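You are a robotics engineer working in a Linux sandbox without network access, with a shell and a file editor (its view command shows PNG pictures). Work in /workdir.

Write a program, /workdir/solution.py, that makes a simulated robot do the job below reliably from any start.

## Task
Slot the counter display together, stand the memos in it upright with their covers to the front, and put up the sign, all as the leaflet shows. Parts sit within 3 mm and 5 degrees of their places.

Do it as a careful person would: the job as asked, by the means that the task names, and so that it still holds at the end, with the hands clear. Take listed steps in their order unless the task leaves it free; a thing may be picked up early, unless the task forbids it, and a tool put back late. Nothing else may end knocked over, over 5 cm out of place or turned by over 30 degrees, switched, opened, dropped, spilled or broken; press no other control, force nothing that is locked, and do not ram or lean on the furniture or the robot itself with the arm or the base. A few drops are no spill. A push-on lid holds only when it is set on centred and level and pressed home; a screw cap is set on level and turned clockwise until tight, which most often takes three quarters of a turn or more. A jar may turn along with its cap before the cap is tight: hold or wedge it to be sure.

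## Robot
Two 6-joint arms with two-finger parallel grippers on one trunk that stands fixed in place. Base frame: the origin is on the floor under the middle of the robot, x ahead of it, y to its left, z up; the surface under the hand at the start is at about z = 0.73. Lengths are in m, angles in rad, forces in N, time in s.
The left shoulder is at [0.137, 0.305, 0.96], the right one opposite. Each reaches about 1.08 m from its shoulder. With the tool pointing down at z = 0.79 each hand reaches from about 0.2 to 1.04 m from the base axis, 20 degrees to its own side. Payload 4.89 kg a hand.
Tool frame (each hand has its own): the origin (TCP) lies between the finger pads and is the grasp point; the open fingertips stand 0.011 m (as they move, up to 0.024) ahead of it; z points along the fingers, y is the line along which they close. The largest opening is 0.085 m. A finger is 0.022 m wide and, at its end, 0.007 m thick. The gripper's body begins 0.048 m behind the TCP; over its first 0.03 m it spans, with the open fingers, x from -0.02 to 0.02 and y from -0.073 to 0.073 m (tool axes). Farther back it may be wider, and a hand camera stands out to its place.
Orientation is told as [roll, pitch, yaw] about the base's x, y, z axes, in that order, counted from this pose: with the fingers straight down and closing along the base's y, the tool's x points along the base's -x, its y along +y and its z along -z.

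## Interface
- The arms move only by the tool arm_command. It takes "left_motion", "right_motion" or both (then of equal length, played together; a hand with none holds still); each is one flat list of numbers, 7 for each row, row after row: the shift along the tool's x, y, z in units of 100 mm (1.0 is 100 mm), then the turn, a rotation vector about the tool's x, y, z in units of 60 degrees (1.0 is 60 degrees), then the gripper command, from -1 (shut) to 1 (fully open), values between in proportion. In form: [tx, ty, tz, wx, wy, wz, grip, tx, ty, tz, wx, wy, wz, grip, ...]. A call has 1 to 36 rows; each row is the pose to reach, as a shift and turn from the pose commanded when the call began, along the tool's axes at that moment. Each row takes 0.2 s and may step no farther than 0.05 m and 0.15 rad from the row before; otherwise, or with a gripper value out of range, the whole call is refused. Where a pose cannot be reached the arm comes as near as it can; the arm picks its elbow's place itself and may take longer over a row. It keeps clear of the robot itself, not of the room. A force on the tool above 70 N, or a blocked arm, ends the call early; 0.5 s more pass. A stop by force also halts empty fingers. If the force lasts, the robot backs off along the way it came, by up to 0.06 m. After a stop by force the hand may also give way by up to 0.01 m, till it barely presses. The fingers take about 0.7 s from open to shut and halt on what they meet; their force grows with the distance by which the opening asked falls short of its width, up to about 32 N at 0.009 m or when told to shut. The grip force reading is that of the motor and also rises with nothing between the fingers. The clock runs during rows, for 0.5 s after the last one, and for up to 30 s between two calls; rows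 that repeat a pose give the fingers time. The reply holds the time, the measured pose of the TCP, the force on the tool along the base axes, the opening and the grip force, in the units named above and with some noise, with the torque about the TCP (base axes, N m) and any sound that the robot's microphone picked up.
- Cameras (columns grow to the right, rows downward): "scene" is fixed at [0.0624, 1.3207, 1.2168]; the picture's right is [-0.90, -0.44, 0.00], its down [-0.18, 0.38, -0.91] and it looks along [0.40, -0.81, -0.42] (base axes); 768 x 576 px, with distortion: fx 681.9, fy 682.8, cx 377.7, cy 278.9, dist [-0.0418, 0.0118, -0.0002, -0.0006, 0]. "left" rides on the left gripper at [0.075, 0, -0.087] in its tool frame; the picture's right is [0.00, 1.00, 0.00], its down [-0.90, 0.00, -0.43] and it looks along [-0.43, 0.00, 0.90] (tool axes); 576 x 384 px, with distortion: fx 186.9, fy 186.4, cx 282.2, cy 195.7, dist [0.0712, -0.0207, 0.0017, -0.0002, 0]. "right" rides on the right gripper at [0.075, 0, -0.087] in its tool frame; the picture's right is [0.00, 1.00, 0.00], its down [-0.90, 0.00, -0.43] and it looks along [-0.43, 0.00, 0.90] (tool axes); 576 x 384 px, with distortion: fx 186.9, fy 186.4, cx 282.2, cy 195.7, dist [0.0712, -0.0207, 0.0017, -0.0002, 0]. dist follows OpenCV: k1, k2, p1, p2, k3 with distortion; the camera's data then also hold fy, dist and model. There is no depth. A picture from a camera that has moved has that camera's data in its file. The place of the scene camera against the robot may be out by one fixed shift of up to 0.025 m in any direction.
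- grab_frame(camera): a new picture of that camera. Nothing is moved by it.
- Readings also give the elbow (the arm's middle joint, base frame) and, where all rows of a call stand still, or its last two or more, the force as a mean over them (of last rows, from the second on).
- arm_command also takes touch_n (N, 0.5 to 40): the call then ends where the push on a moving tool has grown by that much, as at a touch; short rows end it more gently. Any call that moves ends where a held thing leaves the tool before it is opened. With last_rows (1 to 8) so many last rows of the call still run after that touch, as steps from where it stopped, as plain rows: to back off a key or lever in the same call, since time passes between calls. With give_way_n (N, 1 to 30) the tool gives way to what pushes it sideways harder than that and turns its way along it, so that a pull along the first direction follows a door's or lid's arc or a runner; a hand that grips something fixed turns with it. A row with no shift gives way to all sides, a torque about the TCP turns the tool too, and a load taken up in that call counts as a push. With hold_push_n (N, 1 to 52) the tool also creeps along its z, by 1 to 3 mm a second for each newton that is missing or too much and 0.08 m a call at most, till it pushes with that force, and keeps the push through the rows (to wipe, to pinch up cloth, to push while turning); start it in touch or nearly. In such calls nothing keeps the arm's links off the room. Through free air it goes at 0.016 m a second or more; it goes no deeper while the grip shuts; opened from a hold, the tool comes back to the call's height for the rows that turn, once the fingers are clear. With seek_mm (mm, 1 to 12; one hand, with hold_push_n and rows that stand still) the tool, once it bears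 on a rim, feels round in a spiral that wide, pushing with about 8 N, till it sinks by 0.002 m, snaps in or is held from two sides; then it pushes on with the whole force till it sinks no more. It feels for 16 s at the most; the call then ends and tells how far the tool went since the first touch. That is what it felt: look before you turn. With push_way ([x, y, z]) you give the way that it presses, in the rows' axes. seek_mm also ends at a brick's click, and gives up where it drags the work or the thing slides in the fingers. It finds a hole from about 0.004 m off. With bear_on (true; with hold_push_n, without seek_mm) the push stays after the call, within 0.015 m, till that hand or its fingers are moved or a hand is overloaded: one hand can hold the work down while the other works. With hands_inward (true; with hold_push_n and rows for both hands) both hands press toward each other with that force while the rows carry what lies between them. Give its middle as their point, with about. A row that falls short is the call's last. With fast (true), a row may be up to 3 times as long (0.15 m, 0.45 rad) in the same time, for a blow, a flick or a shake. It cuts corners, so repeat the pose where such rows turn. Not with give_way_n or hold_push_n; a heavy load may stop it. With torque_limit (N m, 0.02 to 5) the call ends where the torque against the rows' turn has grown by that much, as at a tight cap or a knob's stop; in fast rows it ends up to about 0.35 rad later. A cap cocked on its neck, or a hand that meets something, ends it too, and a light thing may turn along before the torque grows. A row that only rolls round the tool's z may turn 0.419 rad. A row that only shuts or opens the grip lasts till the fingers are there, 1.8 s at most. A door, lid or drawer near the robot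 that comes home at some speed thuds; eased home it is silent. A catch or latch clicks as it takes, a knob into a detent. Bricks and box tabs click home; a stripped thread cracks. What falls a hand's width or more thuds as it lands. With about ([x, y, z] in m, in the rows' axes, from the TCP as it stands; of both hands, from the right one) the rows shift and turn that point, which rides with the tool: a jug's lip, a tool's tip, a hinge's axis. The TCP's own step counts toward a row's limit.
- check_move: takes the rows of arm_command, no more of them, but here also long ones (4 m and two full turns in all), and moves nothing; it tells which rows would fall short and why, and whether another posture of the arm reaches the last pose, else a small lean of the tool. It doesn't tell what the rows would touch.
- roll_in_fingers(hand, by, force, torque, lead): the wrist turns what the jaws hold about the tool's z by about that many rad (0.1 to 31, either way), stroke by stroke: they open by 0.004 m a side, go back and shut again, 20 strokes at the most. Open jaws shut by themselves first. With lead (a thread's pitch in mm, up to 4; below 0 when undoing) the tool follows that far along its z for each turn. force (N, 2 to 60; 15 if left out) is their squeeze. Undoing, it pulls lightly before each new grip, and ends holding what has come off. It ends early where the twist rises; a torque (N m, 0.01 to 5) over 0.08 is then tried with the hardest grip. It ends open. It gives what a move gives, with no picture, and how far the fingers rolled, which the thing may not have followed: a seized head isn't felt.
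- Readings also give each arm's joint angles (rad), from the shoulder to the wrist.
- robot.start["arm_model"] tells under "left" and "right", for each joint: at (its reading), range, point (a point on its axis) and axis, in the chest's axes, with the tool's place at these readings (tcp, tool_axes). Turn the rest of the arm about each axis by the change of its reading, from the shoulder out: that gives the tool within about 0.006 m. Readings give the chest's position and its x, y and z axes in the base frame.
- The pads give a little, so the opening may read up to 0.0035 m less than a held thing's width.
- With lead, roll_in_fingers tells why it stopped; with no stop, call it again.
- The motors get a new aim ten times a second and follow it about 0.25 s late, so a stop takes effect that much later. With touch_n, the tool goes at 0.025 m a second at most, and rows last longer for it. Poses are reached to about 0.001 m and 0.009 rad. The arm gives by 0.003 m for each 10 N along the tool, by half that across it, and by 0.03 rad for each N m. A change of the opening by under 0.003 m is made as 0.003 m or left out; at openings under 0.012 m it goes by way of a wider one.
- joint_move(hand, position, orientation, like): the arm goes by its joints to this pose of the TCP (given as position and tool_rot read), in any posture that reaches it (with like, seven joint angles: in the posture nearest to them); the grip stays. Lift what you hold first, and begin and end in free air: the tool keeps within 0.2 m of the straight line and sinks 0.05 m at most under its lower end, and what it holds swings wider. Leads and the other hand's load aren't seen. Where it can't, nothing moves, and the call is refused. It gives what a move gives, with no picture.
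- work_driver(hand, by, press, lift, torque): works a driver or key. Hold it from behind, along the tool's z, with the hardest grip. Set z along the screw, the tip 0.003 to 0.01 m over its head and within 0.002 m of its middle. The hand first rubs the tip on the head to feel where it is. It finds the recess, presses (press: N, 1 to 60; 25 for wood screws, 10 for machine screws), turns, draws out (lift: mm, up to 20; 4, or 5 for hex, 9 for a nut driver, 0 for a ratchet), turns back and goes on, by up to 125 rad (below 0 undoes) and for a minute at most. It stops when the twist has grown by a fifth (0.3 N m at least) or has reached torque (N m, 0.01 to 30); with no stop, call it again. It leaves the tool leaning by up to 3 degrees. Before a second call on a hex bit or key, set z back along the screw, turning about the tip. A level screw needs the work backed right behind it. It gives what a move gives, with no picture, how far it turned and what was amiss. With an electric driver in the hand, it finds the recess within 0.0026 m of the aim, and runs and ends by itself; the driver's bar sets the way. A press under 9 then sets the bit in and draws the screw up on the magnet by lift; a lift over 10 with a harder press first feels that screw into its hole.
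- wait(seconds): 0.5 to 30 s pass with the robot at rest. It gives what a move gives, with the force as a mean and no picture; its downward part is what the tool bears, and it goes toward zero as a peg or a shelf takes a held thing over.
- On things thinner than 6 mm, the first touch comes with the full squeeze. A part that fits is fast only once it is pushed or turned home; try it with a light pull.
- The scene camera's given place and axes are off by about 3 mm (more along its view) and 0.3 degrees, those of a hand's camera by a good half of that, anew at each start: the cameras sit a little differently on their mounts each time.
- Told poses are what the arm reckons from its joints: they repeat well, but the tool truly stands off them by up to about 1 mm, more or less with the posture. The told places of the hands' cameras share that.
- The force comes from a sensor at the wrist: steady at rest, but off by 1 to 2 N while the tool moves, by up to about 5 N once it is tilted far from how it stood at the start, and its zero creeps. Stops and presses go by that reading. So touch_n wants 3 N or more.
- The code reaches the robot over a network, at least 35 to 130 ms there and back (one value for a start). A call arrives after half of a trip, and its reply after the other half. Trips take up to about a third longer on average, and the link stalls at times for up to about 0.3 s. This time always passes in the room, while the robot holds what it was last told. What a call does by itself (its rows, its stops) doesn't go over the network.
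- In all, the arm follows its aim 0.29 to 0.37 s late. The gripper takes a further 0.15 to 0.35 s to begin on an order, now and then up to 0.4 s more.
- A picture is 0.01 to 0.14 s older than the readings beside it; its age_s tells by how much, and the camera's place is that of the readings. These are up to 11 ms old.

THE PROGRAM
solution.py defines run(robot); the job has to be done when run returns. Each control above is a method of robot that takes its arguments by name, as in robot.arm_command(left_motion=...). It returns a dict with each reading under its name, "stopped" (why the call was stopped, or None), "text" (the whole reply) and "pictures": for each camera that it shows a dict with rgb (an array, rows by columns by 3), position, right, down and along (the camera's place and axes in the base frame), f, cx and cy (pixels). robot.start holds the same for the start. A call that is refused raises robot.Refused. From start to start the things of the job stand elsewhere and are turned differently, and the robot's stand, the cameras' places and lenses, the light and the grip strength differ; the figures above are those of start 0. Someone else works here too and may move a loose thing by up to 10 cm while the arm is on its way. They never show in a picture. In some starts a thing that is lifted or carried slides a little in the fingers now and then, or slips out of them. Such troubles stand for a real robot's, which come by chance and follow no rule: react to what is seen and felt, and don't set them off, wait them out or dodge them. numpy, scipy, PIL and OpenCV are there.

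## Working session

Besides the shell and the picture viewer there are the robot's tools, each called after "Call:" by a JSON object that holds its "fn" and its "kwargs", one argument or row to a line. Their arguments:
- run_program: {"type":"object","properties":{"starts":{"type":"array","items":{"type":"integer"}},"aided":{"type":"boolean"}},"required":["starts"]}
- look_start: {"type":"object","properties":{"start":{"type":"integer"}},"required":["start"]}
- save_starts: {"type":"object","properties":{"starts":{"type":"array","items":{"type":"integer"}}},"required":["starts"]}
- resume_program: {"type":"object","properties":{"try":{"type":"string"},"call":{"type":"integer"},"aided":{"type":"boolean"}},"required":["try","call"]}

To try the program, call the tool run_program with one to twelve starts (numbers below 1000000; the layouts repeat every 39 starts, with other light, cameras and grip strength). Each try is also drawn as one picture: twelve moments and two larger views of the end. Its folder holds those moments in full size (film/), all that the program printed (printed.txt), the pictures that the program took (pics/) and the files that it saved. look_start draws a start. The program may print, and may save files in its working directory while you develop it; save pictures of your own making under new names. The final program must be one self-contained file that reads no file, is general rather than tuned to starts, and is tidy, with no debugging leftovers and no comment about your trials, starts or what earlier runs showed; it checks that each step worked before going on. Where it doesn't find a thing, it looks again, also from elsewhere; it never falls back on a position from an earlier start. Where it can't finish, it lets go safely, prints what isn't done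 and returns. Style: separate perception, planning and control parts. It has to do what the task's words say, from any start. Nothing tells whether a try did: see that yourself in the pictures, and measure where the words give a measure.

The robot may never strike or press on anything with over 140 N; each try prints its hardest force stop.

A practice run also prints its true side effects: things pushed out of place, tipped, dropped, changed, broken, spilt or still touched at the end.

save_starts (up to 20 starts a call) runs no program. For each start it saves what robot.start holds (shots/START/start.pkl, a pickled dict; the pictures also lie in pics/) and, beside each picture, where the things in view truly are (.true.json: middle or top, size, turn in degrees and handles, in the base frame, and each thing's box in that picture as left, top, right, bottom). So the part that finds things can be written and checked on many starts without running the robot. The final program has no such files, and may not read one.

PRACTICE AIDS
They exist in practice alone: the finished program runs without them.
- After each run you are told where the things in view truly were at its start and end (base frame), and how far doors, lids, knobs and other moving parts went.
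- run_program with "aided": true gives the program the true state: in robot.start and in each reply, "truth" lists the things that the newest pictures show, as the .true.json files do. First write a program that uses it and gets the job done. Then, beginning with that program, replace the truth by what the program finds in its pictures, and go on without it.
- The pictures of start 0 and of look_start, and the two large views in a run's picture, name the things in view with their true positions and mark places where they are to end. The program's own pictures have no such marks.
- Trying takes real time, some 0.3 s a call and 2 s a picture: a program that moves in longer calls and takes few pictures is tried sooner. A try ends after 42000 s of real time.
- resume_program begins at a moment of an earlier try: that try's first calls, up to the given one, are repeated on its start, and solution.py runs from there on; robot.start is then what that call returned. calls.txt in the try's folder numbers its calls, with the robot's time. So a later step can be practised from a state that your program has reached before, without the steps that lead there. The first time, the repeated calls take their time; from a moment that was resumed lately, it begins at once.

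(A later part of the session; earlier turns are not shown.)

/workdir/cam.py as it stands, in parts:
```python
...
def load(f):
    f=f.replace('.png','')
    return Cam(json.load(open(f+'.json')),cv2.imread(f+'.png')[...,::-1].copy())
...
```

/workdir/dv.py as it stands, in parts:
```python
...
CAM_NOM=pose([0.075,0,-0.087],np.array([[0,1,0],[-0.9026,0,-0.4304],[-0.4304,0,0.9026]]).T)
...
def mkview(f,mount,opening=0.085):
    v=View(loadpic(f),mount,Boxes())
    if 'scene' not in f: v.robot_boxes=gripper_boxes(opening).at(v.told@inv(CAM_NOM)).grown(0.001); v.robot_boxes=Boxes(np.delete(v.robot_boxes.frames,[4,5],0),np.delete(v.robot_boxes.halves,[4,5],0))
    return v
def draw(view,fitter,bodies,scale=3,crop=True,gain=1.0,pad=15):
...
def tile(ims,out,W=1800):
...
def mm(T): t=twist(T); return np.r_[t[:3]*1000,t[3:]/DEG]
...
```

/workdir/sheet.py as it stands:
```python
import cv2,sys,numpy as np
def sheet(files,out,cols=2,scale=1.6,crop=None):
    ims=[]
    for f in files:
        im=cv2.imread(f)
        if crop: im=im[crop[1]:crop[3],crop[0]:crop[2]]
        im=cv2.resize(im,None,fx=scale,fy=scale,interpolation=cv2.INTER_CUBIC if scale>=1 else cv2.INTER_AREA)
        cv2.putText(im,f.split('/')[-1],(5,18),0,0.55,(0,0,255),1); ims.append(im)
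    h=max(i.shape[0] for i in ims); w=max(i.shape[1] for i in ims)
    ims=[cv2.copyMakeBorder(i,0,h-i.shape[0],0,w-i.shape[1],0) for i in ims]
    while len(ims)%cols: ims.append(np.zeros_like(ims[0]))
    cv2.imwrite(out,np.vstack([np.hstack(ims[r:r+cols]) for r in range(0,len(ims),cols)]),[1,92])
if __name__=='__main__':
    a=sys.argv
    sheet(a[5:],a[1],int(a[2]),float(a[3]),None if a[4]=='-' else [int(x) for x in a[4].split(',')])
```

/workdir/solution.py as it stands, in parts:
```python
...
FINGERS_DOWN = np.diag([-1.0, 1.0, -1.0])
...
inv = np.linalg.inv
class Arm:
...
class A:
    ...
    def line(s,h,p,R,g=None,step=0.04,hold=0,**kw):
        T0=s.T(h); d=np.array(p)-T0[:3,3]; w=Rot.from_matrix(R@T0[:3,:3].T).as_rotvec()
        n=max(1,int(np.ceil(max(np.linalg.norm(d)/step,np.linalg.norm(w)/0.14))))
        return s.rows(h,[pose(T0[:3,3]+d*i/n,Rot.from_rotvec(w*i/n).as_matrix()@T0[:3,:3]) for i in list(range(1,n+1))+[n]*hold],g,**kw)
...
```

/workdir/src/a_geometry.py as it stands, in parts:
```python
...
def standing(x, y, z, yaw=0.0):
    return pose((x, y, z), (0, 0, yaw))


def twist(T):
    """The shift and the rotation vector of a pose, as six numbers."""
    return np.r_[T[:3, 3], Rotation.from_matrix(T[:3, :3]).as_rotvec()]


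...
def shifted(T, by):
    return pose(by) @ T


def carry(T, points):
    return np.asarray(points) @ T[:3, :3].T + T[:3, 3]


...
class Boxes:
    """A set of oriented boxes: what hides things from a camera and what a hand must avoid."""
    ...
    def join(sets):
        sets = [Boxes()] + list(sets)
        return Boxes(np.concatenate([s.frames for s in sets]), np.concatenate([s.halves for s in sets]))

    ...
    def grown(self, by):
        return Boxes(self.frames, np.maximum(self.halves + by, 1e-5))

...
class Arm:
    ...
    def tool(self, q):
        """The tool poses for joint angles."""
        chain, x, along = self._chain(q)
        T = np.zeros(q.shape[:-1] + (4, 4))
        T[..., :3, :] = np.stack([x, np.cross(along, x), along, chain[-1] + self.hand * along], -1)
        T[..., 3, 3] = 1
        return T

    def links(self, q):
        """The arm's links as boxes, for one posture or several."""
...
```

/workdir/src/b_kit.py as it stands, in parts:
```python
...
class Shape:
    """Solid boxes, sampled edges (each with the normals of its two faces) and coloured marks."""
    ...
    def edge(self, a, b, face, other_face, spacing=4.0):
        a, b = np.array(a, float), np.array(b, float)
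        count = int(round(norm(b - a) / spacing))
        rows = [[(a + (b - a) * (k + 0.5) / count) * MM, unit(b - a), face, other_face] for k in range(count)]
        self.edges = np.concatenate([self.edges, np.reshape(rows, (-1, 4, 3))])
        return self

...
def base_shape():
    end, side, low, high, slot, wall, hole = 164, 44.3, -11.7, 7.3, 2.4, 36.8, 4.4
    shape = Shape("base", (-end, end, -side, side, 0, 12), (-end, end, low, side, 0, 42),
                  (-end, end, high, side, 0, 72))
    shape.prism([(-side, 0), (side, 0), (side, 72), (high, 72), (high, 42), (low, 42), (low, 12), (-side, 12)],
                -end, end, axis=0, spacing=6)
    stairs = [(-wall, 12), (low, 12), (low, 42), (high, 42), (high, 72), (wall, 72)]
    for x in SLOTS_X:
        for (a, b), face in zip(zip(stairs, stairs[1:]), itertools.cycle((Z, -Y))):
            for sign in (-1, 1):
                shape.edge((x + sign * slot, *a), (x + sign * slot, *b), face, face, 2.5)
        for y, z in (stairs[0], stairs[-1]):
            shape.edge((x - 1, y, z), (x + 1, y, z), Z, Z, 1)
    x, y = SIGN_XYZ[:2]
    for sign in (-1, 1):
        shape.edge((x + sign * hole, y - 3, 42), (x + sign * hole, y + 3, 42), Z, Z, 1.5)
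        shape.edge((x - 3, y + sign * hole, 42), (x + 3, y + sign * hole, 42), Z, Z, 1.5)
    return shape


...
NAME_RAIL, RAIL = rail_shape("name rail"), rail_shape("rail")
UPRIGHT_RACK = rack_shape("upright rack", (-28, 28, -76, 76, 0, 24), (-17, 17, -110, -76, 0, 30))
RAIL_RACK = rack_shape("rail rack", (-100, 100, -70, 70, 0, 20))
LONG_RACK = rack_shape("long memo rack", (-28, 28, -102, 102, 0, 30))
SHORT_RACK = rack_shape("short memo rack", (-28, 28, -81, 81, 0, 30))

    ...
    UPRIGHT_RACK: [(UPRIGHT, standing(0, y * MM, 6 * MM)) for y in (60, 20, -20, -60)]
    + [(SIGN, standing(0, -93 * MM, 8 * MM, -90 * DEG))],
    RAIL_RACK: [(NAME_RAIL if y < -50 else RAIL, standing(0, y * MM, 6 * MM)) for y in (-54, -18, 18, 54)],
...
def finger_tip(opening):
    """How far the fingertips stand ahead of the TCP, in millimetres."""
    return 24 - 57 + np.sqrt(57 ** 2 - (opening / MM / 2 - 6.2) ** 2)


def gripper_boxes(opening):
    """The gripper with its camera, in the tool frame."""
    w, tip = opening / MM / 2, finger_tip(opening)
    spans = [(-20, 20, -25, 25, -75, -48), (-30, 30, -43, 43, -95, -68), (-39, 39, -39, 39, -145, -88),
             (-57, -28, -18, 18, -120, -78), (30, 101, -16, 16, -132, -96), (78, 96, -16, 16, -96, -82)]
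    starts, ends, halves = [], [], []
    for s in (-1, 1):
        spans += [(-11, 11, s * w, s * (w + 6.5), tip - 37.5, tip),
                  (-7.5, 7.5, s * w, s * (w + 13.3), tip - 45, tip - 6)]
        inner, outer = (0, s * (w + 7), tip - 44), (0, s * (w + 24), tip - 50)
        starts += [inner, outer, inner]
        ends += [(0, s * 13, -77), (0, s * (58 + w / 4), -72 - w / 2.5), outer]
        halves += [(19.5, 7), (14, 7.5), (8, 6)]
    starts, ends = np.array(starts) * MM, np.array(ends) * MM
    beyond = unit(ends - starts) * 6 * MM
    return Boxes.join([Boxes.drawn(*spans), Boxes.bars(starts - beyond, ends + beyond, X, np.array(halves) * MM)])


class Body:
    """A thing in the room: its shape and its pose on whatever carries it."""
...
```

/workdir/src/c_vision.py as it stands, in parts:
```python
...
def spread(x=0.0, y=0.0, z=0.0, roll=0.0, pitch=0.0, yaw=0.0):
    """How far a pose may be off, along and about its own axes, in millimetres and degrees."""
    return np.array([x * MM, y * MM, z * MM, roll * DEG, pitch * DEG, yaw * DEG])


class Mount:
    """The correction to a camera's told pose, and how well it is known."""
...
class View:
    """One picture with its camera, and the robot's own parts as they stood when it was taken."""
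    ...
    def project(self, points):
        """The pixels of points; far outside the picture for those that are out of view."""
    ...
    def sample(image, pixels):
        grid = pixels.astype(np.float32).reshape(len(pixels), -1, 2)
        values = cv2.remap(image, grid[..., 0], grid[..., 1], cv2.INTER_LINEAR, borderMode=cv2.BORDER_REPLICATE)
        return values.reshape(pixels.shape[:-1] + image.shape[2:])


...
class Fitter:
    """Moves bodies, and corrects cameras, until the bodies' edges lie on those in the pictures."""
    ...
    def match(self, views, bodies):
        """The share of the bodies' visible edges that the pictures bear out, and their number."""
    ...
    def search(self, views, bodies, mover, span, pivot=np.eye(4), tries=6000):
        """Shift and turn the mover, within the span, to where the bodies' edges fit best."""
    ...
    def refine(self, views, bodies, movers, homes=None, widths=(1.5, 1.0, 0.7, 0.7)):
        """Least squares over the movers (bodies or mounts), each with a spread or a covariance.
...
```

```bash
cd /workdir && cat > src/f_control.py <<'E'
# ======================================================================================
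# Control
# ======================================================================================

WIDEST = 0.085
ROW_SHIFT, ROW_TURN, MOST_ROWS = 0.04, 0.13, 36


class Hand:
    """One arm: where it is told to be, where it reads itself to be, and what it holds."""

    def __init__(self, side, start):
        self.side = side
        self.arm = Arm(start["arm_model"][side], np.array(start["chest position"]))
        self.mount = Mount(spread(2, 2, 2, 0.2, 0.2, 0.2))
        self.frame = Body(None, np.eye(4))
        self.load = None
        self.read(start)
        self.aim, self.asked = self.pose, self.opening

    @property
    def pose(self):
        return self.frame.local

    @property
    def joints(self):
        return self.arm.joints(self.pose)

    def read(self, reply):
        turn = Rotation.from_euler("xyz", reply[self.side + "_tool_rot"]).as_matrix() @ FINGERS_DOWN
        self.frame.local = pose(reply[self.side + "_position"], turn)
        self.opening = float(np.clip(reply[self.side + "_grip_width"], 0, WIDEST))
        self.force = np.array(reply[self.side + "_force"])

    def boxes(self, with_camera=True):
        return Boxes.join([gripper_boxes(self.opening, with_camera).at(self.pose), self.arm.links(self.joints)])


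class Rig:
    """The robot's controls: rows of poses, the grip and the cameras."""

    def __init__(self, robot):
        self.robot = robot
        self.hands = [Hand(side, robot.start) for side in ("left", "right")]
        self.scene_mount = Mount(spread(15, 15, 15, 0.4, 0.4, 0.4))

    def other(self, hand):
        return self.hands[hand is self.hands[0]]

    def view(self, hand, picture):
        """A picture from a hand's camera, or with no hand from the scene camera."""
        if hand is None:
            return View(picture, self.scene_mount, Boxes.join(h.boxes().grown(0.004) for h in self.hands))
        own = gripper_boxes(hand.opening, with_camera=False).at(hand.pose).grown(0.0007)
        return View(picture, hand.mount, Boxes.join([own, self.other(hand).boxes().grown(0.004)]))

    def look(self, hand=None):
        camera = hand.side if hand else "scene"
        return self.view(hand, self.robot.grab_frame(camera=camera)["pictures"][camera])

    def follow(self, hand, poses, opening=None, **options):
        """Lead the tool through the poses, one row each. Returns why it was stopped, if it was."""
        hand.asked = hand.asked if opening is None else opening
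        grip = float(np.clip(2 * hand.asked / WIDEST - 1, -1, 1))
        for first in range(0, len(poses), MOST_ROWS):
            batch = poses[first:first + MOST_ROWS]
            steps = [twist(inv(hand.aim) @ T) for T in batch]
            rows = [float(v) for s in steps for v in (*s[:3] / 0.1, *s[3:] / (60 * DEG), grip)]
            reply = self.robot.arm_command(**{hand.side + "_motion": rows}, **options)
            for each in self.hands:
                each.read(reply)
            miss = twist(inv(hand.pose) @ batch[-1])
            astray = reply["stopped"] or norm(miss[:3]) > 0.004 or norm(miss[3:]) > 0.03
            hand.aim = hand.pose if astray else batch[-1]
            if reply["stopped"]:
                return reply["stopped"]
        return None

    def go(self, hand, goal, step=ROW_SHIFT, **options):
        """Move the tool straight to a pose."""
        return self.follow(hand, line(hand.aim, goal, step, ROW_TURN), **options)

    def swing(self, hand, postures, **options):
        """Move the arm through joint postures."""
        poses = []
        for a, b in zip([hand.arm.joints(hand.aim)] + postures, postures):
            fine = hand.arm.tool(np.linspace(a, b, 41))
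            steps = np.array([twist(D) for D in inv(fine[:-1]) @ fine[1:]])
            rows = 40 * max(norm(steps[:, :3], axis=1).max() / ROW_SHIFT, norm(steps[:, 3:], axis=1).max() / ROW_TURN)
            poses += list(hand.arm.tool(np.linspace(a, b, int(rows) + 2)[1:]))
        return self.follow(hand, poses, **options)


E
python3 - <<'E'
import re
s=open('/workdir/src/b_kit.py').read()
old=s[s.index('def gripper_boxes'):s.index('    starts, ends, halves = [], [], []')]
new='''def gripper_boxes(opening, with_camera=True):
    """The gripper in the tool frame."""
    w, tip = opening / MM / 2, finger_tip(opening)
    spans = [(-20, 20, -25, 25, -75, -48), (-30, 30, -43, 43, -95, -68), (-39, 39, -39, 39, -145, -88),
             (-57, -28, -18, 18, -120, -78)]
    if with_camera:
        spans += [(30, 101, -16, 16, -132, -96), (78, 96, -16, 16, -96, -82)]
'''
s=s.replace(old,new)
s=s.replace('(-28, 28, -76, 76, 0, 24), (-17, 17, -110, -76, 0, 30)','(-31, 31, -76.4, 76.4, 0, 22.6), (-20, 20, -112, -76.4, 0, 30)')
s=s.replace('(-100, 100, -70, 70, 0, 20)','(-108.5, 108.5, -70, 70, 0, 17)').replace('(-28, 28, -102','(-29.4, 29.4, -102').replace('(-28, 28, -81','(-29.4, 29.4, -81')
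s=s.replace('standing(0, -93 * MM, 8 * MM, -90 * DEG)','standing(0, -96.5 * MM, 8.5 * MM, -90 * DEG)')
s=s.replace('2.4, 36.8, 4.4','2.3, 36.8, 4.3')
open('/workdir/src/b_kit.py','w').write(s)
s=open('/workdir/dv.py').read()
a=s.index("    if 'scene' not in f"); b=s.index('    return v')
s=s[:a]+"    if 'scene' not in f: v.robot_boxes=gripper_boxes(opening,False).at(v.told@inv(CAM_NOM)).grown(0.001)\n"+s[b:]
s+='''
class Replay:
    """a robot that plays back a logged try"""
    class Refused(Exception): pass
    def __init__(s,folder):
        s.folder=folder; s.log=pickle.load(open(folder+'/log.pkl','rb')); s.k=0
        s.files=sorted(glob.glob(folder+'/pics/*.png')); s.start=s.fill(0)
    def fill(s,k):
        r=dict(s.log[k][2])
        if r.get('pictures'): r['pictures']={c:{**p,'rgb':cv2.imread(f'{s.folder}/pics/{k:03d}_{c}.png')[...,::-1].copy()} for c,p in r['pictures'].items()}
        return r
    def __getattr__(s,name):
        def call(**kw):
            s.k+=1
            if s.k>=len(s.log): raise EOFError
            assert s.log[s.k][0]==name,(s.k,name,s.log[s.k][0])
            return s.fill(s.k)
        return call
'''
open('/workdir/dv.py','w').write(s)
E
cat > harness.py <<'E'


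import pickle as _pickle, traceback as _tb, time as _time
_run = run
class _Logged:
    def __init__(s, robot):
        s._r = robot; s.log = []; s.Refused = robot.Refused; s.start = robot.start; s._add('start', {}, robot.start)
    def _add(s, name, kw, r):
        r = dict(r)
        if r.get('pictures'): r['pictures'] = {c: {k: v for k, v in p.items() if k != 'rgb'} for c, p in r['pictures'].items()}
        s.log.append((name, kw, r))
    def __getattr__(s, name):
        def call(**kw):
            r = getattr(s._r, name)(**kw); s._add(name, kw, r); return r
        return call
_NOTES = []
def note(*a):
    _NOTES.append(f'[{len(_ROBOT.log)-1}] ' + ' '.join(np.array2string(x, precision=2, suppress_small=True, max_line_width=200) if isinstance(x, np.ndarray) else f'{x:.2f}' if isinstance(x, float) else str(x) for x in a))
def run(robot):
    global _ROBOT
    _ROBOT = _Logged(robot); t = _time.time()
    try: _run(_ROBOT)
    except Exception: print(_tb.format_exc()[-700:])
    finally:
        note('real', _time.time() - t, 'cpu', _time.process_time())
        _pickle.dump(_ROBOT.log, open('log.pkl', 'wb')); open('notes.txt', 'w').write('\n'.join(_NOTES) + '\n')
E
cat > x_scan.py <<'E'
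SCAN = {"left": [(0.36, 0.55, 0), (0.55, 0.50, 20), (0.62, 0.20, 15), (0.36, 0.55, 0)][:3], "right": [(0.42, -0.30, 10), (0.62, -0.15, 15), (0.45, 0.10, 10)]}
def run(robot):
    rig = Rig(robot)
    L, R = rig.hands
    def at(h, x, y, tilt, yaw=0):
        T = standing(x, y, 1.16, yaw * DEG) @ pose(turn=(0, -tilt * DEG, 0)) @ pose(turn=FINGERS_DOWN)
        assert not rig.swing(h, [h.arm.joints(T)])
    for h in (L, R): rig.go(h, shifted(h.aim, (0, 0, 1.16 - h.aim[2, 3])))
    at(R, 0.36, -0.36, 15); rig.look(R)
    at(L, 0.62, 0.18, 20); rig.look(L)
    at(L, 0.58, 0.50, 15, 20); rig.look(L)
    at(L, 0.34, 0.56, 15); rig.look(L)
    at(R, 0.64, -0.16, 15); rig.look(R)
    at(R, 0.42, 0.08, 15); rig.look(R)
    at(R, 0.36, -0.36, 15)
    rig.look()
E
cat src/[a-z]_*.py x_scan.py harness.py > solution.py
```

```text
(no output)
```

Call:
{"fn": "run_program", "kwargs": {
  "starts": [1,2,6,8,12,23,25,31]
}}

```text
start 1: the program ran to its end; ended at 23 s after 16 calls; force stops 0; side effects: none; picture: runs/008_start1/film.png
truly, at the start (base frame, m): display base middle [0.832, -0.041, 0.766], turned 53.0 degrees; slotted upright middle [0.777, 0.08, 0.789], turned -153.0 degrees; slotted upright middle [0.741, 0.061, 0.789], turned -153.0 degrees; slotted upright middle [0.706, 0.043, 0.789], turned -153.0 degrees; slotted upright middle [0.67, 0.025, 0.789], turned -153.0 degrees; name rail middle [0.926, 0.202, 0.756], turned -50.0 degrees; slotted rail middle [0.954, 0.225, 0.756], turned -50.0 degrees; slotted rail middle [0.981, 0.248, 0.756], turned -50.0 degrees; slotted rail middle [1.009, 0.271, 0.756], turned -50.0 degrees; pocket memo middle [0.593, -0.221, 0.799], turned -136.0 degrees; pocket memo middle [0.479, -0.313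, 0.799], turned -110.0 degrees; pocket memo middle [0.534, -0.161, 0.799], turned -136.0 degrees; pocket memo middle [0.557, -0.343, 0.799], turned -110.0 degrees; pocket memo middle [0.505, -0.131, 0.799], turned -136.0 degrees; pocket memo middle [0.623, -0.25, 0.799], turned -136.0 degrees; pocket memo middle [0.518, -0.328, 0.799], turned -110.0 degrees
truly, at the end (base frame, m): display base middle [0.832, -0.041, 0.766], turned 53.0 degrees; slotted upright middle [0.777, 0.08, 0.789], turned -153.0 degrees; slotted upright middle [0.741, 0.061, 0.789], turned -153.0 degrees; slotted upright middle [0.706, 0.043, 0.789], turned -153.0 degrees; slotted upright middle [0.67, 0.025, 0.789], turned -153.0 degrees; name rail middle [0.926, 0.202, 0.756], turned -50.0 degrees; slotted rail middle [0.954, 0.225, 0.756], turned -50.0 degrees; slotted rail middle [0.981, 0.248, 0.756], turned -50.0 degrees; slotted rail middle [1.009, 0.271, 0.756], turned -50.0 degrees; pocket memo middle [0.593, -0.221, 0.799], turned -136.0 degrees; pocket memo middle [0.479, -0.313, 0.799], turned -110.0 degrees; pocket memo middle [0.534, -0.161, 0.799], turned -136.0 degrees; pocket memo middle [0.557, -0.343, 0.799], turned -110.0 degrees; pocket memo middle [0.505, -0.131, 0.799], turned -136.0 degrees; pocket memo middle [0.623, -0.25, 0.799], turned -136.0 degrees; pocket memo middle [0.518, -0.328, 0.799], turned -110.0 degrees

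start 2: the program ran to its end; ended at 30 s after 16 calls; force stops 0; side effects: none; picture: runs/008_start2/film.png
truly, at the start (base frame, m): display base middle [0.488, 0.553, 0.766], turned -78.0 degrees; slotted upright middle [0.331, 0.611, 0.789], turned -81.0 degrees; slotted upright middle [0.337, 0.571, 0.789], turned -81.0 degrees; slotted upright middle [0.343, 0.532, 0.789], turned -81.0 degrees; slotted upright middle [0.349, 0.492, 0.789], turned -81.0 degrees; name rail middle [0.513, 0.817, 0.756], turned 24.0 degrees; slotted rail middle [0.498, 0.85, 0.756], turned 24.0 degrees; slotted rail middle [0.483, 0.883, 0.756], turned 24.0 degrees; slotted rail middle [0.468, 0.916, 0.756], turned 24.0 degrees; pocket memo middle [0.56, 0.312, 0.799], turned -96.0 degrees; pocket memo middle [0.452, 0.075, 0.799], turned -63.0 degrees; pocket memo middle [0.476, 0.321, 0.799], turned -96.0 degrees; pocket memo middle [0.527, 0.113, 0.799], turned -63.0 degrees; pocket memo middle [0.434, 0.326, 0.799], turned -96.0 degrees; pocket memo middle [0.601, 0.308, 0.799], turned -96.0 degrees; pocket memo middle [0.49, 0.094, 0.799], turned -63.0 degrees
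truly, at the end (base frame, m): display base middle [0.488, 0.553, 0.766], turned -78.0 degrees; slotted upright middle [0.331, 0.611, 0.789], turned -81.0 degrees; slotted upright middle [0.337, 0.571, 0.789], turned -81.0 degrees; slotted upright middle [0.343, 0.532, 0.789], turned -81.0 degrees; slotted upright middle [0.349, 0.492, 0.789], turned -81.0 degrees; name rail middle [0.513, 0.817, 0.756], turned 24.0 degrees; slotted rail middle [0.498, 0.85, 0.756], turned 24.0 degrees; slotted rail middle [0.483, 0.883, 0.756], turned 24.0 degrees; slotted rail middle [0.468, 0.916, 0.756], turned 24.0 degrees; pocket memo middle [0.56, 0.312, 0.799], turned -96.0 degrees; pocket memo middle [0.452, 0.075, 0.799], turned -63.0 degrees; pocket memo middle [0.476, 0.321, 0.799], turned -96.0 degrees; pocket memo middle [0.527, 0.113, 0.799], turned -63.0 degrees; pocket memo middle [0.434, 0.326, 0.799], turned -96.0 degrees; pocket memo middle [0.601, 0.308, 0.799], turned -96.0 degrees; pocket memo middle [0.49, 0.094, 0.799], turned -63.0 degrees

start 6: the program ran to its end; ended at 24 s after 16 calls; force stops 0; side effects: none; picture: runs/008_start6/film.png
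truly, at the start (base frame, m): display base middle [0.856, 0.183, 0.766], turned -47.0 degrees; slotted upright middle [0.723, 0.174, 0.789], turned -127.0 degrees; slotted upright middle [0.699, 0.142, 0.789], turned -127.0 degrees; slotted upright middle [0.675, 0.11, 0.789], turned -127.0 degrees; slotted upright middle [0.651, 0.078, 0.789], turned -127.0 degrees; name rail middle [1.0, 0.233, 0.756], turned -38.0 degrees; slotted rail middle [1.022, 0.262, 0.756], turned -38.0 degrees; slotted rail middle [1.045, 0.29, 0.756], turned -38.0 degrees; slotted rail middle [1.067, 0.318, 0.756], turned -38.0 degrees; pocket memo middle [0.735, -0.108, 0.799], turned -99.0 degrees; pocket memo middle [0.41, -0.214, 0.799], turned -113.0 degrees; pocket memo middle [0.652, -0.095, 0.799], turned -99.0 degrees; pocket memo middle [0.487, -0.247, 0.799], turned -113.0 degrees; pocket memo middle [0.611, -0.089, 0.799], turned -99.0 degrees; pocket memo middle [0.777, -0.114, 0.799], turned -99.0 degrees; pocket memo middle [0.448, -0.231, 0.799], turned -113.0 degrees
truly, at the end (base frame, m): display base middle [0.856, 0.183, 0.766], turned -47.0 degrees; slotted upright middle [0.723, 0.174, 0.789], turned -127.0 degrees; slotted upright middle [0.699, 0.142, 0.789], turned -127.0 degrees; slotted upright middle [0.675, 0.11, 0.789], turned -127.0 degrees; slotted upright middle [0.651, 0.078, 0.789], turned -127.0 degrees; name rail middle [1.0, 0.233, 0.756], turned -38.0 degrees; slotted rail middle [1.022, 0.262, 0.756], turned -38.0 degrees; slotted rail middle [1.045, 0.29, 0.756], turned -38.0 degrees; slotted rail middle [1.067, 0.318, 0.756], turned -38.0 degrees; pocket memo middle [0.735, -0.108, 0.799], turned -99.0 degrees; pocket memo middle [0.41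, -0.214, 0.799], turned -113.0 degrees; pocket memo middle [0.652, -0.095, 0.799], turned -99.0 degrees; pocket memo middle [0.487, -0.247, 0.799], turned -113.0 degrees; pocket memo middle [0.611, -0.089, 0.799], turned -99.0 degrees; pocket memo middle [0.777, -0.114, 0.799], turned -99.0 degrees; pocket memo middle [0.448, -0.231, 0.799], turned -113.0 degrees

start 8: the program ran to its end; ended at 27 s after 16 calls; force stops 0; side effects: none; picture: runs/008_start8/film.png
truly, at the start (base frame, m): display base middle [0.637, 0.43, 0.766], turned -91.0 degrees; slotted upright middle [0.465, 0.511, 0.789], turned -81.0 degrees; slotted upright middle [0.472, 0.471, 0.789], turned -81.0 degrees; slotted upright middle [0.478, 0.432, 0.789], turned -81.0 degrees; slotted upright middle [0.485, 0.392, 0.789], turned -81.0 degrees; name rail middle [0.532, 0.676, 0.756], turned 8.0 degrees; slotted rail middle [0.527, 0.712, 0.756], turned 8.0 degrees; slotted rail middle [0.522, 0.748, 0.756], turned 8.0 degrees; slotted rail middle [0.518, 0.783, 0.756], turned 8.0 degrees; pocket memo middle [0.6, 0.203, 0.799], turned -94.0 degrees; pocket memo middle [0.517, 0.047, 0.799], turned -75.0 degrees; pocket memo middle [0.516, 0.209, 0.799], turned -94.0 degrees; pocket memo middle [0.599, 0.068, 0.799], turned -75.0 degrees; pocket memo middle [0.474, 0.211, 0.799], turned -94.0 degrees; pocket memo middle [0.642, 0.201, 0.799], turned -94.0 degrees; pocket memo middle [0.558, 0.058, 0.799], turned -75.0 degrees
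truly, at the end (base frame, m): display base middle [0.637, 0.43, 0.766], turned -91.0 degrees; slotted upright middle [0.465, 0.511, 0.789], turned -81.0 degrees; slotted upright middle [0.472, 0.471, 0.789], turned -81.0 degrees; slotted upright middle [0.478, 0.432, 0.789], turned -81.0 degrees; slotted upright middle [0.485, 0.392, 0.789], turned -81.0 degrees; name rail middle [0.532, 0.676, 0.756], turned 8.0 degrees; slotted rail middle [0.527, 0.712, 0.756], turned 8.0 degrees; slotted rail middle [0.522, 0.748, 0.756], turned 8.0 degrees; slotted rail middle [0.518, 0.783, 0.756], turned 8.0 degrees; pocket memo middle [0.6, 0.203, 0.799], turned -94.0 degrees; pocket memo middle [0.517, 0.047, 0.799], turned -75.0 degrees; pocket memo middle [0.516, 0.209, 0.799], turned -94.0 degrees; pocket memo middle [0.599, 0.068, 0.799], turned -75.0 degrees; pocket memo middle [0.474, 0.211, 0.799], turned -94.0 degrees; pocket memo middle [0.642, 0.201, 0.799], turned -94.0 degrees; pocket memo middle [0.558, 0.058, 0.799], turned -75.0 degrees

start 12: the program ran to its end; ended at 25 s after 16 calls; force stops 0; side effects: none; picture: runs/008_start12/film.png
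truly, at the start (base frame, m): display base middle [0.817, -0.131, 0.766], turned -126.0 degrees; slotted upright middle [0.713, 0.023, 0.789], turned -120.0 degrees; slotted upright middle [0.693, -0.011, 0.789], turned -120.0 degrees; slotted upright middle [0.673, -0.046, 0.789], turned -120.0 degrees; slotted upright middle [0.654, -0.081, 0.789], turned -120.0 degrees; name rail middle [0.959, 0.105, 0.756], turned -34.0 degrees; slotted rail middle [0.979, 0.134, 0.756], turned -34.0 degrees; slotted rail middle [0.999, 0.164, 0.756], turned -34.0 degrees; slotted rail middle [1.02, 0.194, 0.756], turned -34.0 degrees; pocket memo middle [0.631, -0.309, 0.799], turned -144.0 degrees; pocket memo middle [0.522, -0.355, 0.799], turned -173.0 degrees; pocket memo middle [0.582, -0.241, 0.799], turned -144.0 degrees; pocket memo middle [0.533, -0.438, 0.799], turned -173.0 degrees; pocket memo middle [0.557, -0.207, 0.799], turned -144.0 degrees; pocket memo middle [0.655, -0.343, 0.799], turned -144.0 degrees; pocket memo middle [0.528, -0.397, 0.799], turned -173.0 degrees
truly, at the end (base frame, m): display base middle [0.817, -0.131, 0.766], turned -126.0 degrees; slotted upright middle [0.713, 0.023, 0.789], turned -120.0 degrees; slotted upright middle [0.693, -0.011, 0.789], turned -120.0 degrees; slotted upright middle [0.673, -0.046, 0.789], turned -120.0 degrees; slotted upright middle [0.654, -0.081, 0.789], turned -120.0 degrees; name rail middle [0.959, 0.105, 0.756], turned -34.0 degrees; slotted rail middle [0.979, 0.134, 0.756], turned -34.0 degrees; slotted rail middle [0.999, 0.164, 0.756], turned -34.0 degrees; slotted rail middle [1.02, 0.194, 0.756], turned -34.0 degrees; pocket memo middle [0.631, -0.309, 0.799], turned -144.0 degrees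; pocket memo middle [0.522, -0.355, 0.799], turned -173.0 degrees; pocket memo middle [0.582, -0.241, 0.799], turned -144.0 degrees; pocket memo middle [0.533, -0.438, 0.799], turned -173.0 degrees; pocket memo middle [0.557, -0.207, 0.799], turned -144.0 degrees; pocket memo middle [0.655, -0.343, 0.799], turned -144.0 degrees; pocket memo middle [0.528, -0.397, 0.799], turned -173.0 degrees

start 23: the program ran to its end; ended at 26 s after 16 calls; force stops 0; side effects: none; picture: runs/008_start23/film.png
truly, at the start (base frame, m): display base middle [0.626, 0.455, 0.766], turned 91.0 degrees; slotted upright middle [0.512, 0.536, 0.789], turned -106.0 degrees; slotted upright middle [0.501, 0.497, 0.789], turned -106.0 degrees; slotted upright middle [0.49, 0.459, 0.789], turned -106.0 degrees; slotted upright middle [0.479, 0.42, 0.789], turned -106.0 degrees; name rail middle [0.721, 0.751, 0.756], turned 10.0 degrees; slotted rail middle [0.715, 0.786, 0.756], turned 10.0 degrees; slotted rail middle [0.709, 0.822, 0.756], turned 10.0 degrees; slotted rail middle [0.703, 0.857, 0.756], turned 10.0 degrees; pocket memo middle [0.632, 0.223, 0.799], turned -94.0 degrees; pocket memo middle [0.514, 0.125, 0.799], turned -90.0 degrees; pocket memo middle [0.549, 0.229, 0.799], turned -94.0 degrees; pocket memo middle [0.598, 0.124, 0.799], turned -90.0 degrees; pocket memo middle [0.507, 0.232, 0.799], turned -94.0 degrees; pocket memo middle [0.674, 0.22, 0.799], turned -94.0 degrees; pocket memo middle [0.556, 0.124, 0.799], turned -90.0 degrees
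truly, at the end (base frame, m): display base middle [0.626, 0.455, 0.766], turned 91.0 degrees; slotted upright middle [0.512, 0.536, 0.789], turned -106.0 degrees; slotted upright middle [0.501, 0.497, 0.789], turned -106.0 degrees; slotted upright middle [0.49, 0.459, 0.789], turned -106.0 degrees; slotted upright middle [0.479, 0.42, 0.789], turned -106.0 degrees; name rail middle [0.721, 0.751, 0.756], turned 10.0 degrees; slotted rail middle [0.715, 0.786, 0.756], turned 10.0 degrees; slotted rail middle [0.709, 0.822, 0.756], turned 10.0 degrees; slotted rail middle [0.703, 0.857, 0.756], turned 10.0 degrees; pocket memo middle [0.632, 0.223, 0.799], turned -94.0 degrees; pocket memo middle [0.514, 0.125, 0.799], turned -90.0 degrees; pocket memo middle [0.549, 0.229, 0.799], turned -94.0 degrees; pocket memo middle [0.598, 0.124, 0.799], turned -90.0 degrees; pocket memo middle [0.507, 0.232, 0.799], turned -94.0 degrees; pocket memo middle [0.674, 0.22, 0.799], turned -94.0 degrees; pocket memo middle [0.556, 0.124, 0.799], turned -90.0 degrees

start 25: the program ran to its end; ended at 22 s after 16 calls; force stops 0; side effects: none; picture: runs/008_start25/film.png
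truly, at the start (base frame, m): display base middle [0.853, -0.065, 0.766], turned -113.0 degrees; slotted upright middle [0.769, 0.192, 0.789], turned -130.0 degrees; slotted upright middle [0.743, 0.161, 0.789], turned -130.0 degrees; slotted upright middle [0.717, 0.131, 0.789], turned -130.0 degrees; slotted upright middle [0.691, 0.1, 0.789], turned -130.0 degrees; name rail middle [1.03, 0.194, 0.756], turned -37.0 degrees; slotted rail middle [1.051, 0.223, 0.756], turned -37.0 degrees; slotted rail middle [1.073, 0.251, 0.756], turned -37.0 degrees; slotted rail middle [1.095, 0.28, 0.756], turned -37.0 degrees; pocket memo middle [0.634, -0.192, 0.799], turned -143.0 degrees; pocket memo middle [0.416, -0.181, 0.799], turned -129.0 degrees; pocket memo middle [0.583, -0.125, 0.799], turned -143.0 degrees; pocket memo middle [0.481, -0.235, 0.799], turned -129.0 degrees; pocket memo middle [0.558, -0.091, 0.799], turned -143.0 degrees; pocket memo middle [0.659, -0.226, 0.799], turned -143.0 degrees; pocket memo middle [0.449, -0.208, 0.799], turned -129.0 degrees
truly, at the end (base frame, m): display base middle [0.853, -0.065, 0.766], turned -113.0 degrees; slotted upright middle [0.769, 0.192, 0.789], turned -130.0 degrees; slotted upright middle [0.743, 0.161, 0.789], turned -130.0 degrees; slotted upright middle [0.717, 0.131, 0.789], turned -130.0 degrees; slotted upright middle [0.691, 0.1, 0.789], turned -130.0 degrees; name rail middle [1.03, 0.194, 0.756], turned -37.0 degrees; slotted rail middle [1.051, 0.223, 0.756], turned -37.0 degrees; slotted rail middle [1.073, 0.251, 0.756], turned -37.0 degrees; slotted rail middle [1.095, 0.28, 0.756], turned -37.0 degrees; pocket memo middle [0.634, -0.192, 0.799], turned -143.0 degrees; pocket memo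 middle [0.416, -0.181, 0.799], turned -129.0 degrees; pocket memo middle [0.583, -0.125, 0.799], turned -143.0 degrees; pocket memo middle [0.481, -0.235, 0.799], turned -129.0 degrees; pocket memo middle [0.558, -0.091, 0.799], turned -143.0 degrees; pocket memo middle [0.659, -0.226, 0.799], turned -143.0 degrees; pocket memo middle [0.449, -0.208, 0.799], turned -129.0 degrees

start 31: the program ran to its end; ended at 29 s after 16 calls; force stops 0; side effects: none; picture: runs/008_start31/film.png
truly, at the start (base frame, m): display base middle [0.468, 0.597, 0.766], turned -116.0 degrees; slotted upright middle [0.293, 0.671, 0.789], turned -93.0 degrees; slotted upright middle [0.291, 0.631, 0.789], turned -93.0 degrees; slotted upright middle [0.289, 0.591, 0.789], turned -93.0 degrees; slotted upright middle [0.287, 0.551, 0.789], turned -93.0 degrees; name rail middle [0.524, 0.845, 0.756], turned 1.0 degrees; slotted rail middle [0.523, 0.881, 0.756], turned 1.0 degrees; slotted rail middle [0.523, 0.917, 0.756], turned 1.0 degrees; slotted rail middle [0.522, 0.953, 0.756], turned 1.0 degrees; pocket memo middle [0.382, 0.351, 0.799], turned -87.0 degrees; pocket memo middle [0.372, 0.18, 0.799], turned -101.0 degrees; pocket memo middle [0.298, 0.347, 0.799], turned -87.0 degrees; pocket memo middle [0.455, 0.165, 0.799], turned -101.0 degrees; pocket memo middle [0.256, 0.344, 0.799], turned -87.0 degrees; pocket memo middle [0.424, 0.353, 0.799], turned -87.0 degrees; pocket memo middle [0.414, 0.173, 0.799], turned -101.0 degrees
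truly, at the end (base frame, m): display base middle [0.468, 0.597, 0.766], turned -116.0 degrees; slotted upright middle [0.293, 0.671, 0.789], turned -93.0 degrees; slotted upright middle [0.291, 0.631, 0.789], turned -93.0 degrees; slotted upright middle [0.289, 0.591, 0.789], turned -93.0 degrees; slotted upright middle [0.287, 0.551, 0.789], turned -93.0 degrees; name rail middle [0.524, 0.845, 0.756], turned 1.0 degrees; slotted rail middle [0.523, 0.881, 0.756], turned 1.0 degrees; slotted rail middle [0.523, 0.917, 0.756], turned 1.0 degrees; slotted rail middle [0.522, 0.953, 0.756], turned 1.0 degrees; pocket memo middle [0.382, 0.351, 0.799], turned -87.0 degrees; pocket memo middle [0.372, 0.18, 0.799], turned -101.0 degrees; pocket memo middle [0.298, 0.347, 0.799], turned -87.0 degrees; pocket memo middle [0.455, 0.165, 0.799], turned -101.0 degrees; pocket memo middle [0.256, 0.344, 0.799], turned -87.0 degrees; pocket memo middle [0.424, 0.353, 0.799], turned -87.0 degrees; pocket memo middle [0.414, 0.173, 0.799], turned -101.0 degrees
```

```bash
cd /workdir && cat runs/008_start1/notes.txt; ls runs/008_start1/pics | grep png | tr '\n' ' '; python3 sheet.py v/a.jpg 4 0.8 - $(ls runs/008_start25/pics/0*_{left,right}.png | grep -v 000_) $(ls runs/008_start31/pics/0*_{left,right}.png | grep -v 000_)
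```

```text
[16] real 24.91 cpu 0.76
000_left.png 000_right.png 000_scene.png 005_right.png 007_left.png 009_left.png 012_left.png 014_right.png 017_right.png 019_scene.png 
```

View /workdir/v/a.jpg

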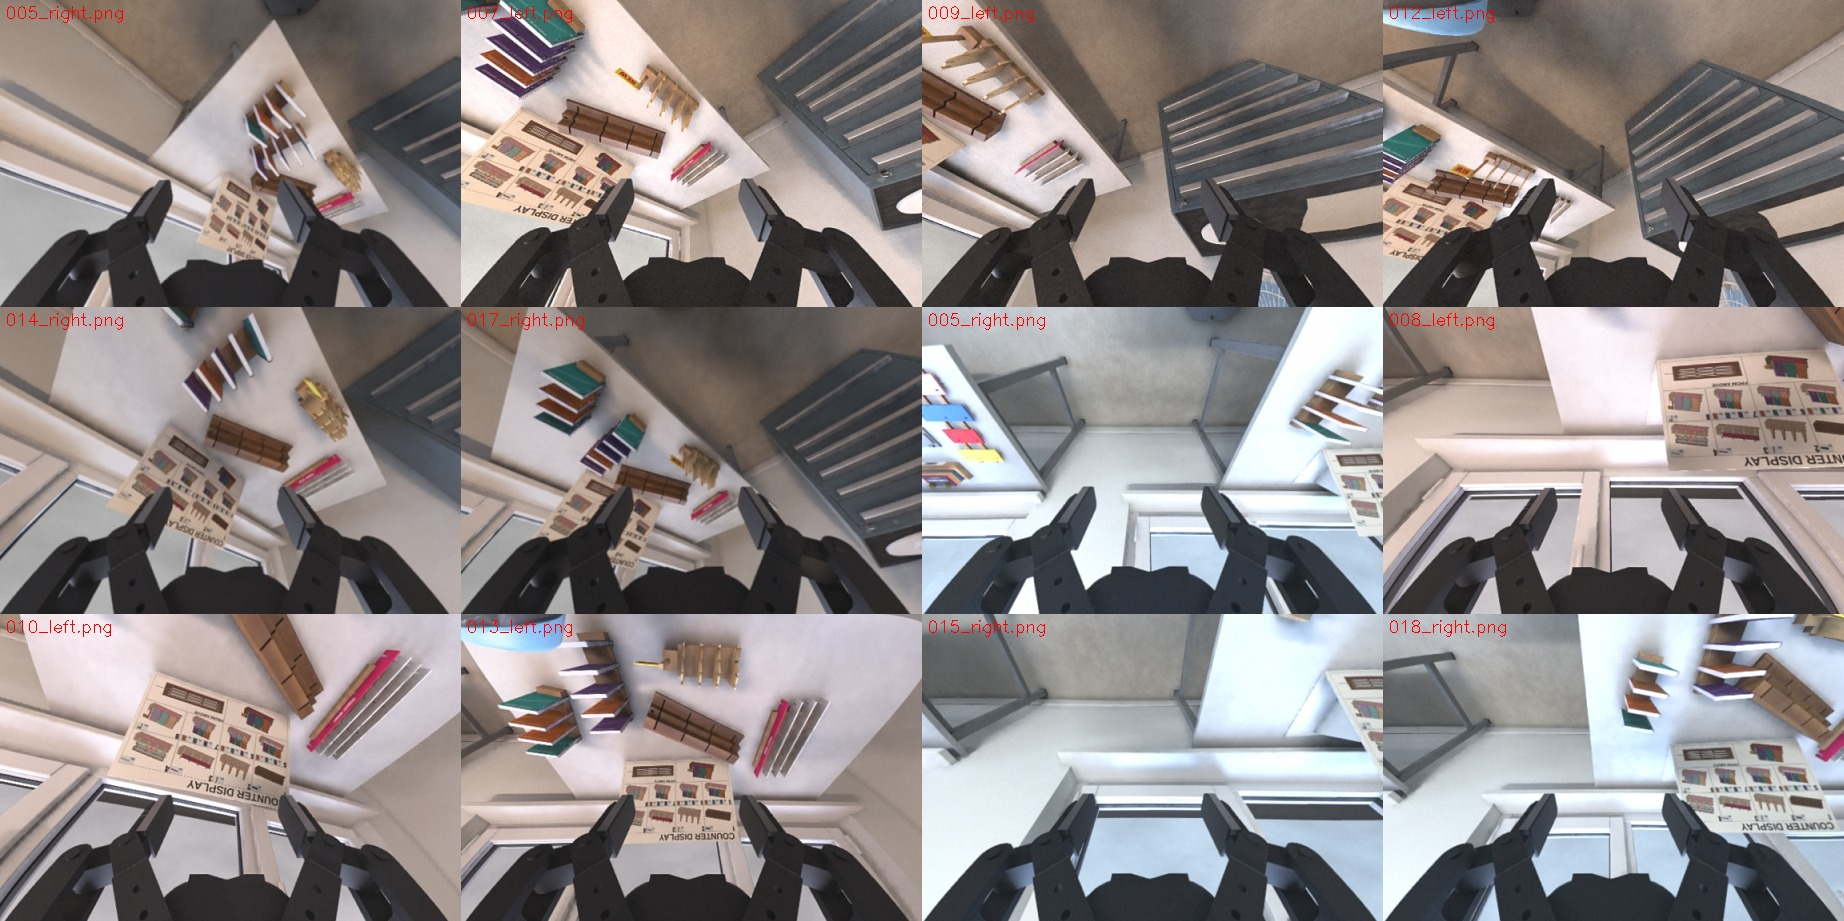

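```bash
cd /workdir && python3 - <<'E'
s=open('/workdir/dv.py').read()
a=s.index("        s.files=sorted"); b=s.index('    def __getattr__')
s=s[:a]+'''        s.files=[f for f in sorted(glob.glob(folder+'/pics/*.png')) if '/000_' not in f]; s.index={}
        n=0
        for k,(name,kw,r) in enumerate(s.log):
            if name=='grab_frame': s.index[k]=s.files[n] if n<len(s.files) else None; n+=1
        s.start=s.fill(0)
    def fill(s,k):
        r=dict(s.log[k][2])
        if r.get('pictures'): r['pictures']={c:{**p,'rgb':cv2.imread(s.index[k] if k else f'{s.folder}/pics/000_{c}.png')[...,::-1].copy()} for c,p in r['pictures'].items()}
        return r
'''+s[b:]
s+='''
def logged_views(folder,first=0,last=10**9):
    """all views of a logged try: list of (call, camera, View), and the rig"""
    rp=Replay(folder); rig=Rig(rp); out=[]; H={h.side:h for h in rig.hands}
    for k,(name,kw,r) in enumerate(rp.log):
        if k>last: break
        if 'left_position' in r:
            for h in rig.hands: h.read(r)
        if r.get('pictures') and k>=first:
            for c,p in rp.fill(k)['pictures'].items(): out.append((k,c,rig.view(H.get(c),p)))
    return out,rig
def onplane(v,px,z):
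    K=np.array([[v.focal[0],0,v.centre[0]],[0,v.focal[1],v.centre[1]],[0,0,1]])
    d=v.pose[:3,:3]@np.r_[cv2.undistortPoints(np.array([[px]],float),K,v.dist)[0,0],1]; return v.pose[:3,3]+d*(z-v.pose[2,3])/d[2]
'''
open('/workdir/dv.py','w').write(s)
E
cat > t2.py <<'E'
from dv import *
V,rig=logged_views('runs/008_start31'); v=V[5][2]; print(V[5][:2])
a=onplane(v,(157/.8,(674-614)/.8),.73); b=onplane(v,(290/.8,(715-614)/.8),.73); print(a,b,norm(a-b))
d=a-b; yaw=np.arctan2(d[1],d[0]); m=(a+b)/2
c,s=np.cos(30*DEG),np.sin(30*DEG)
L=Shape('leaflet',(-210,210,0,2,0,2))
for p,q in (((-210,0),(210,0)),((-210,297),(210,297)),((-210,0),(-210,297)),((210,0),(210,297))):
    L.edge((p[0],p[1]*s,p[1]*c),(q[0],q[1]*s,q[1]*c),(0,-c,s),(0,-c,s),8)
B=Body(L,standing(*m,yaw)); F=Fitter([]); VV=[x[2] for x in V if x[1]!='scene']
print(mm(B.local)); F.search(VV,[B],B,spread(10,10,0,0,0,3)); F.refine(VV,[B],{B:spread(10,10,3,2,0,3)}); print(mm(B.local),F.match(VV,[B]))
us=np.arange(-240,240,.5); ws=np.arange(320,-20,-.5)
P=carry(B.pose,np.stack(np.broadcast_arrays(us[None],ws[:,None]*s,ws[:,None]*c),-1)*MM)
im=View.sample(v.rgb,v.project(P))[...,::-1].copy()
for u in range(-200,201,50): cv2.putText(im,str(u),(int((u+240)*2)-10,12),0,.4,(0,0,255)); cv2.line(im,((u+240)*2,15),((u+240)*2,45),(0,0,255))
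for w in range(0,301,50): cv2.putText(im,str(w),(0,int((320-w)*2)),0,.4,(0,0,255)); cv2.line(im,(30,(320-w)*2),(60,(320-w)*2),(0,0,255))
# footprint of the stand
xs=np.arange(-260,260,1.); ys=np.arange(300,-50,-1.); w=V[7][2]
P=carry(B.pose,np.stack(np.broadcast_arrays(xs[None],ys[:,None],0),-1)*MM); im2=View.sample(w.rgb,w.project(P))[...,::-1].copy()
tile([im,im2],'v/a.jpg',1500)
E
python3 t2.py
```

```text
(8, 'left')
[0.62 0.31 0.73] [0.59 0.73 0.73] 0.41283003427795545
[607.97 520.38 730.     0.     0.   -85.86]
[606.67 514.66 731.13   0.11  -0.1  -87.06] Match(share=np.float64(0.5012162619432947), count=838)
```

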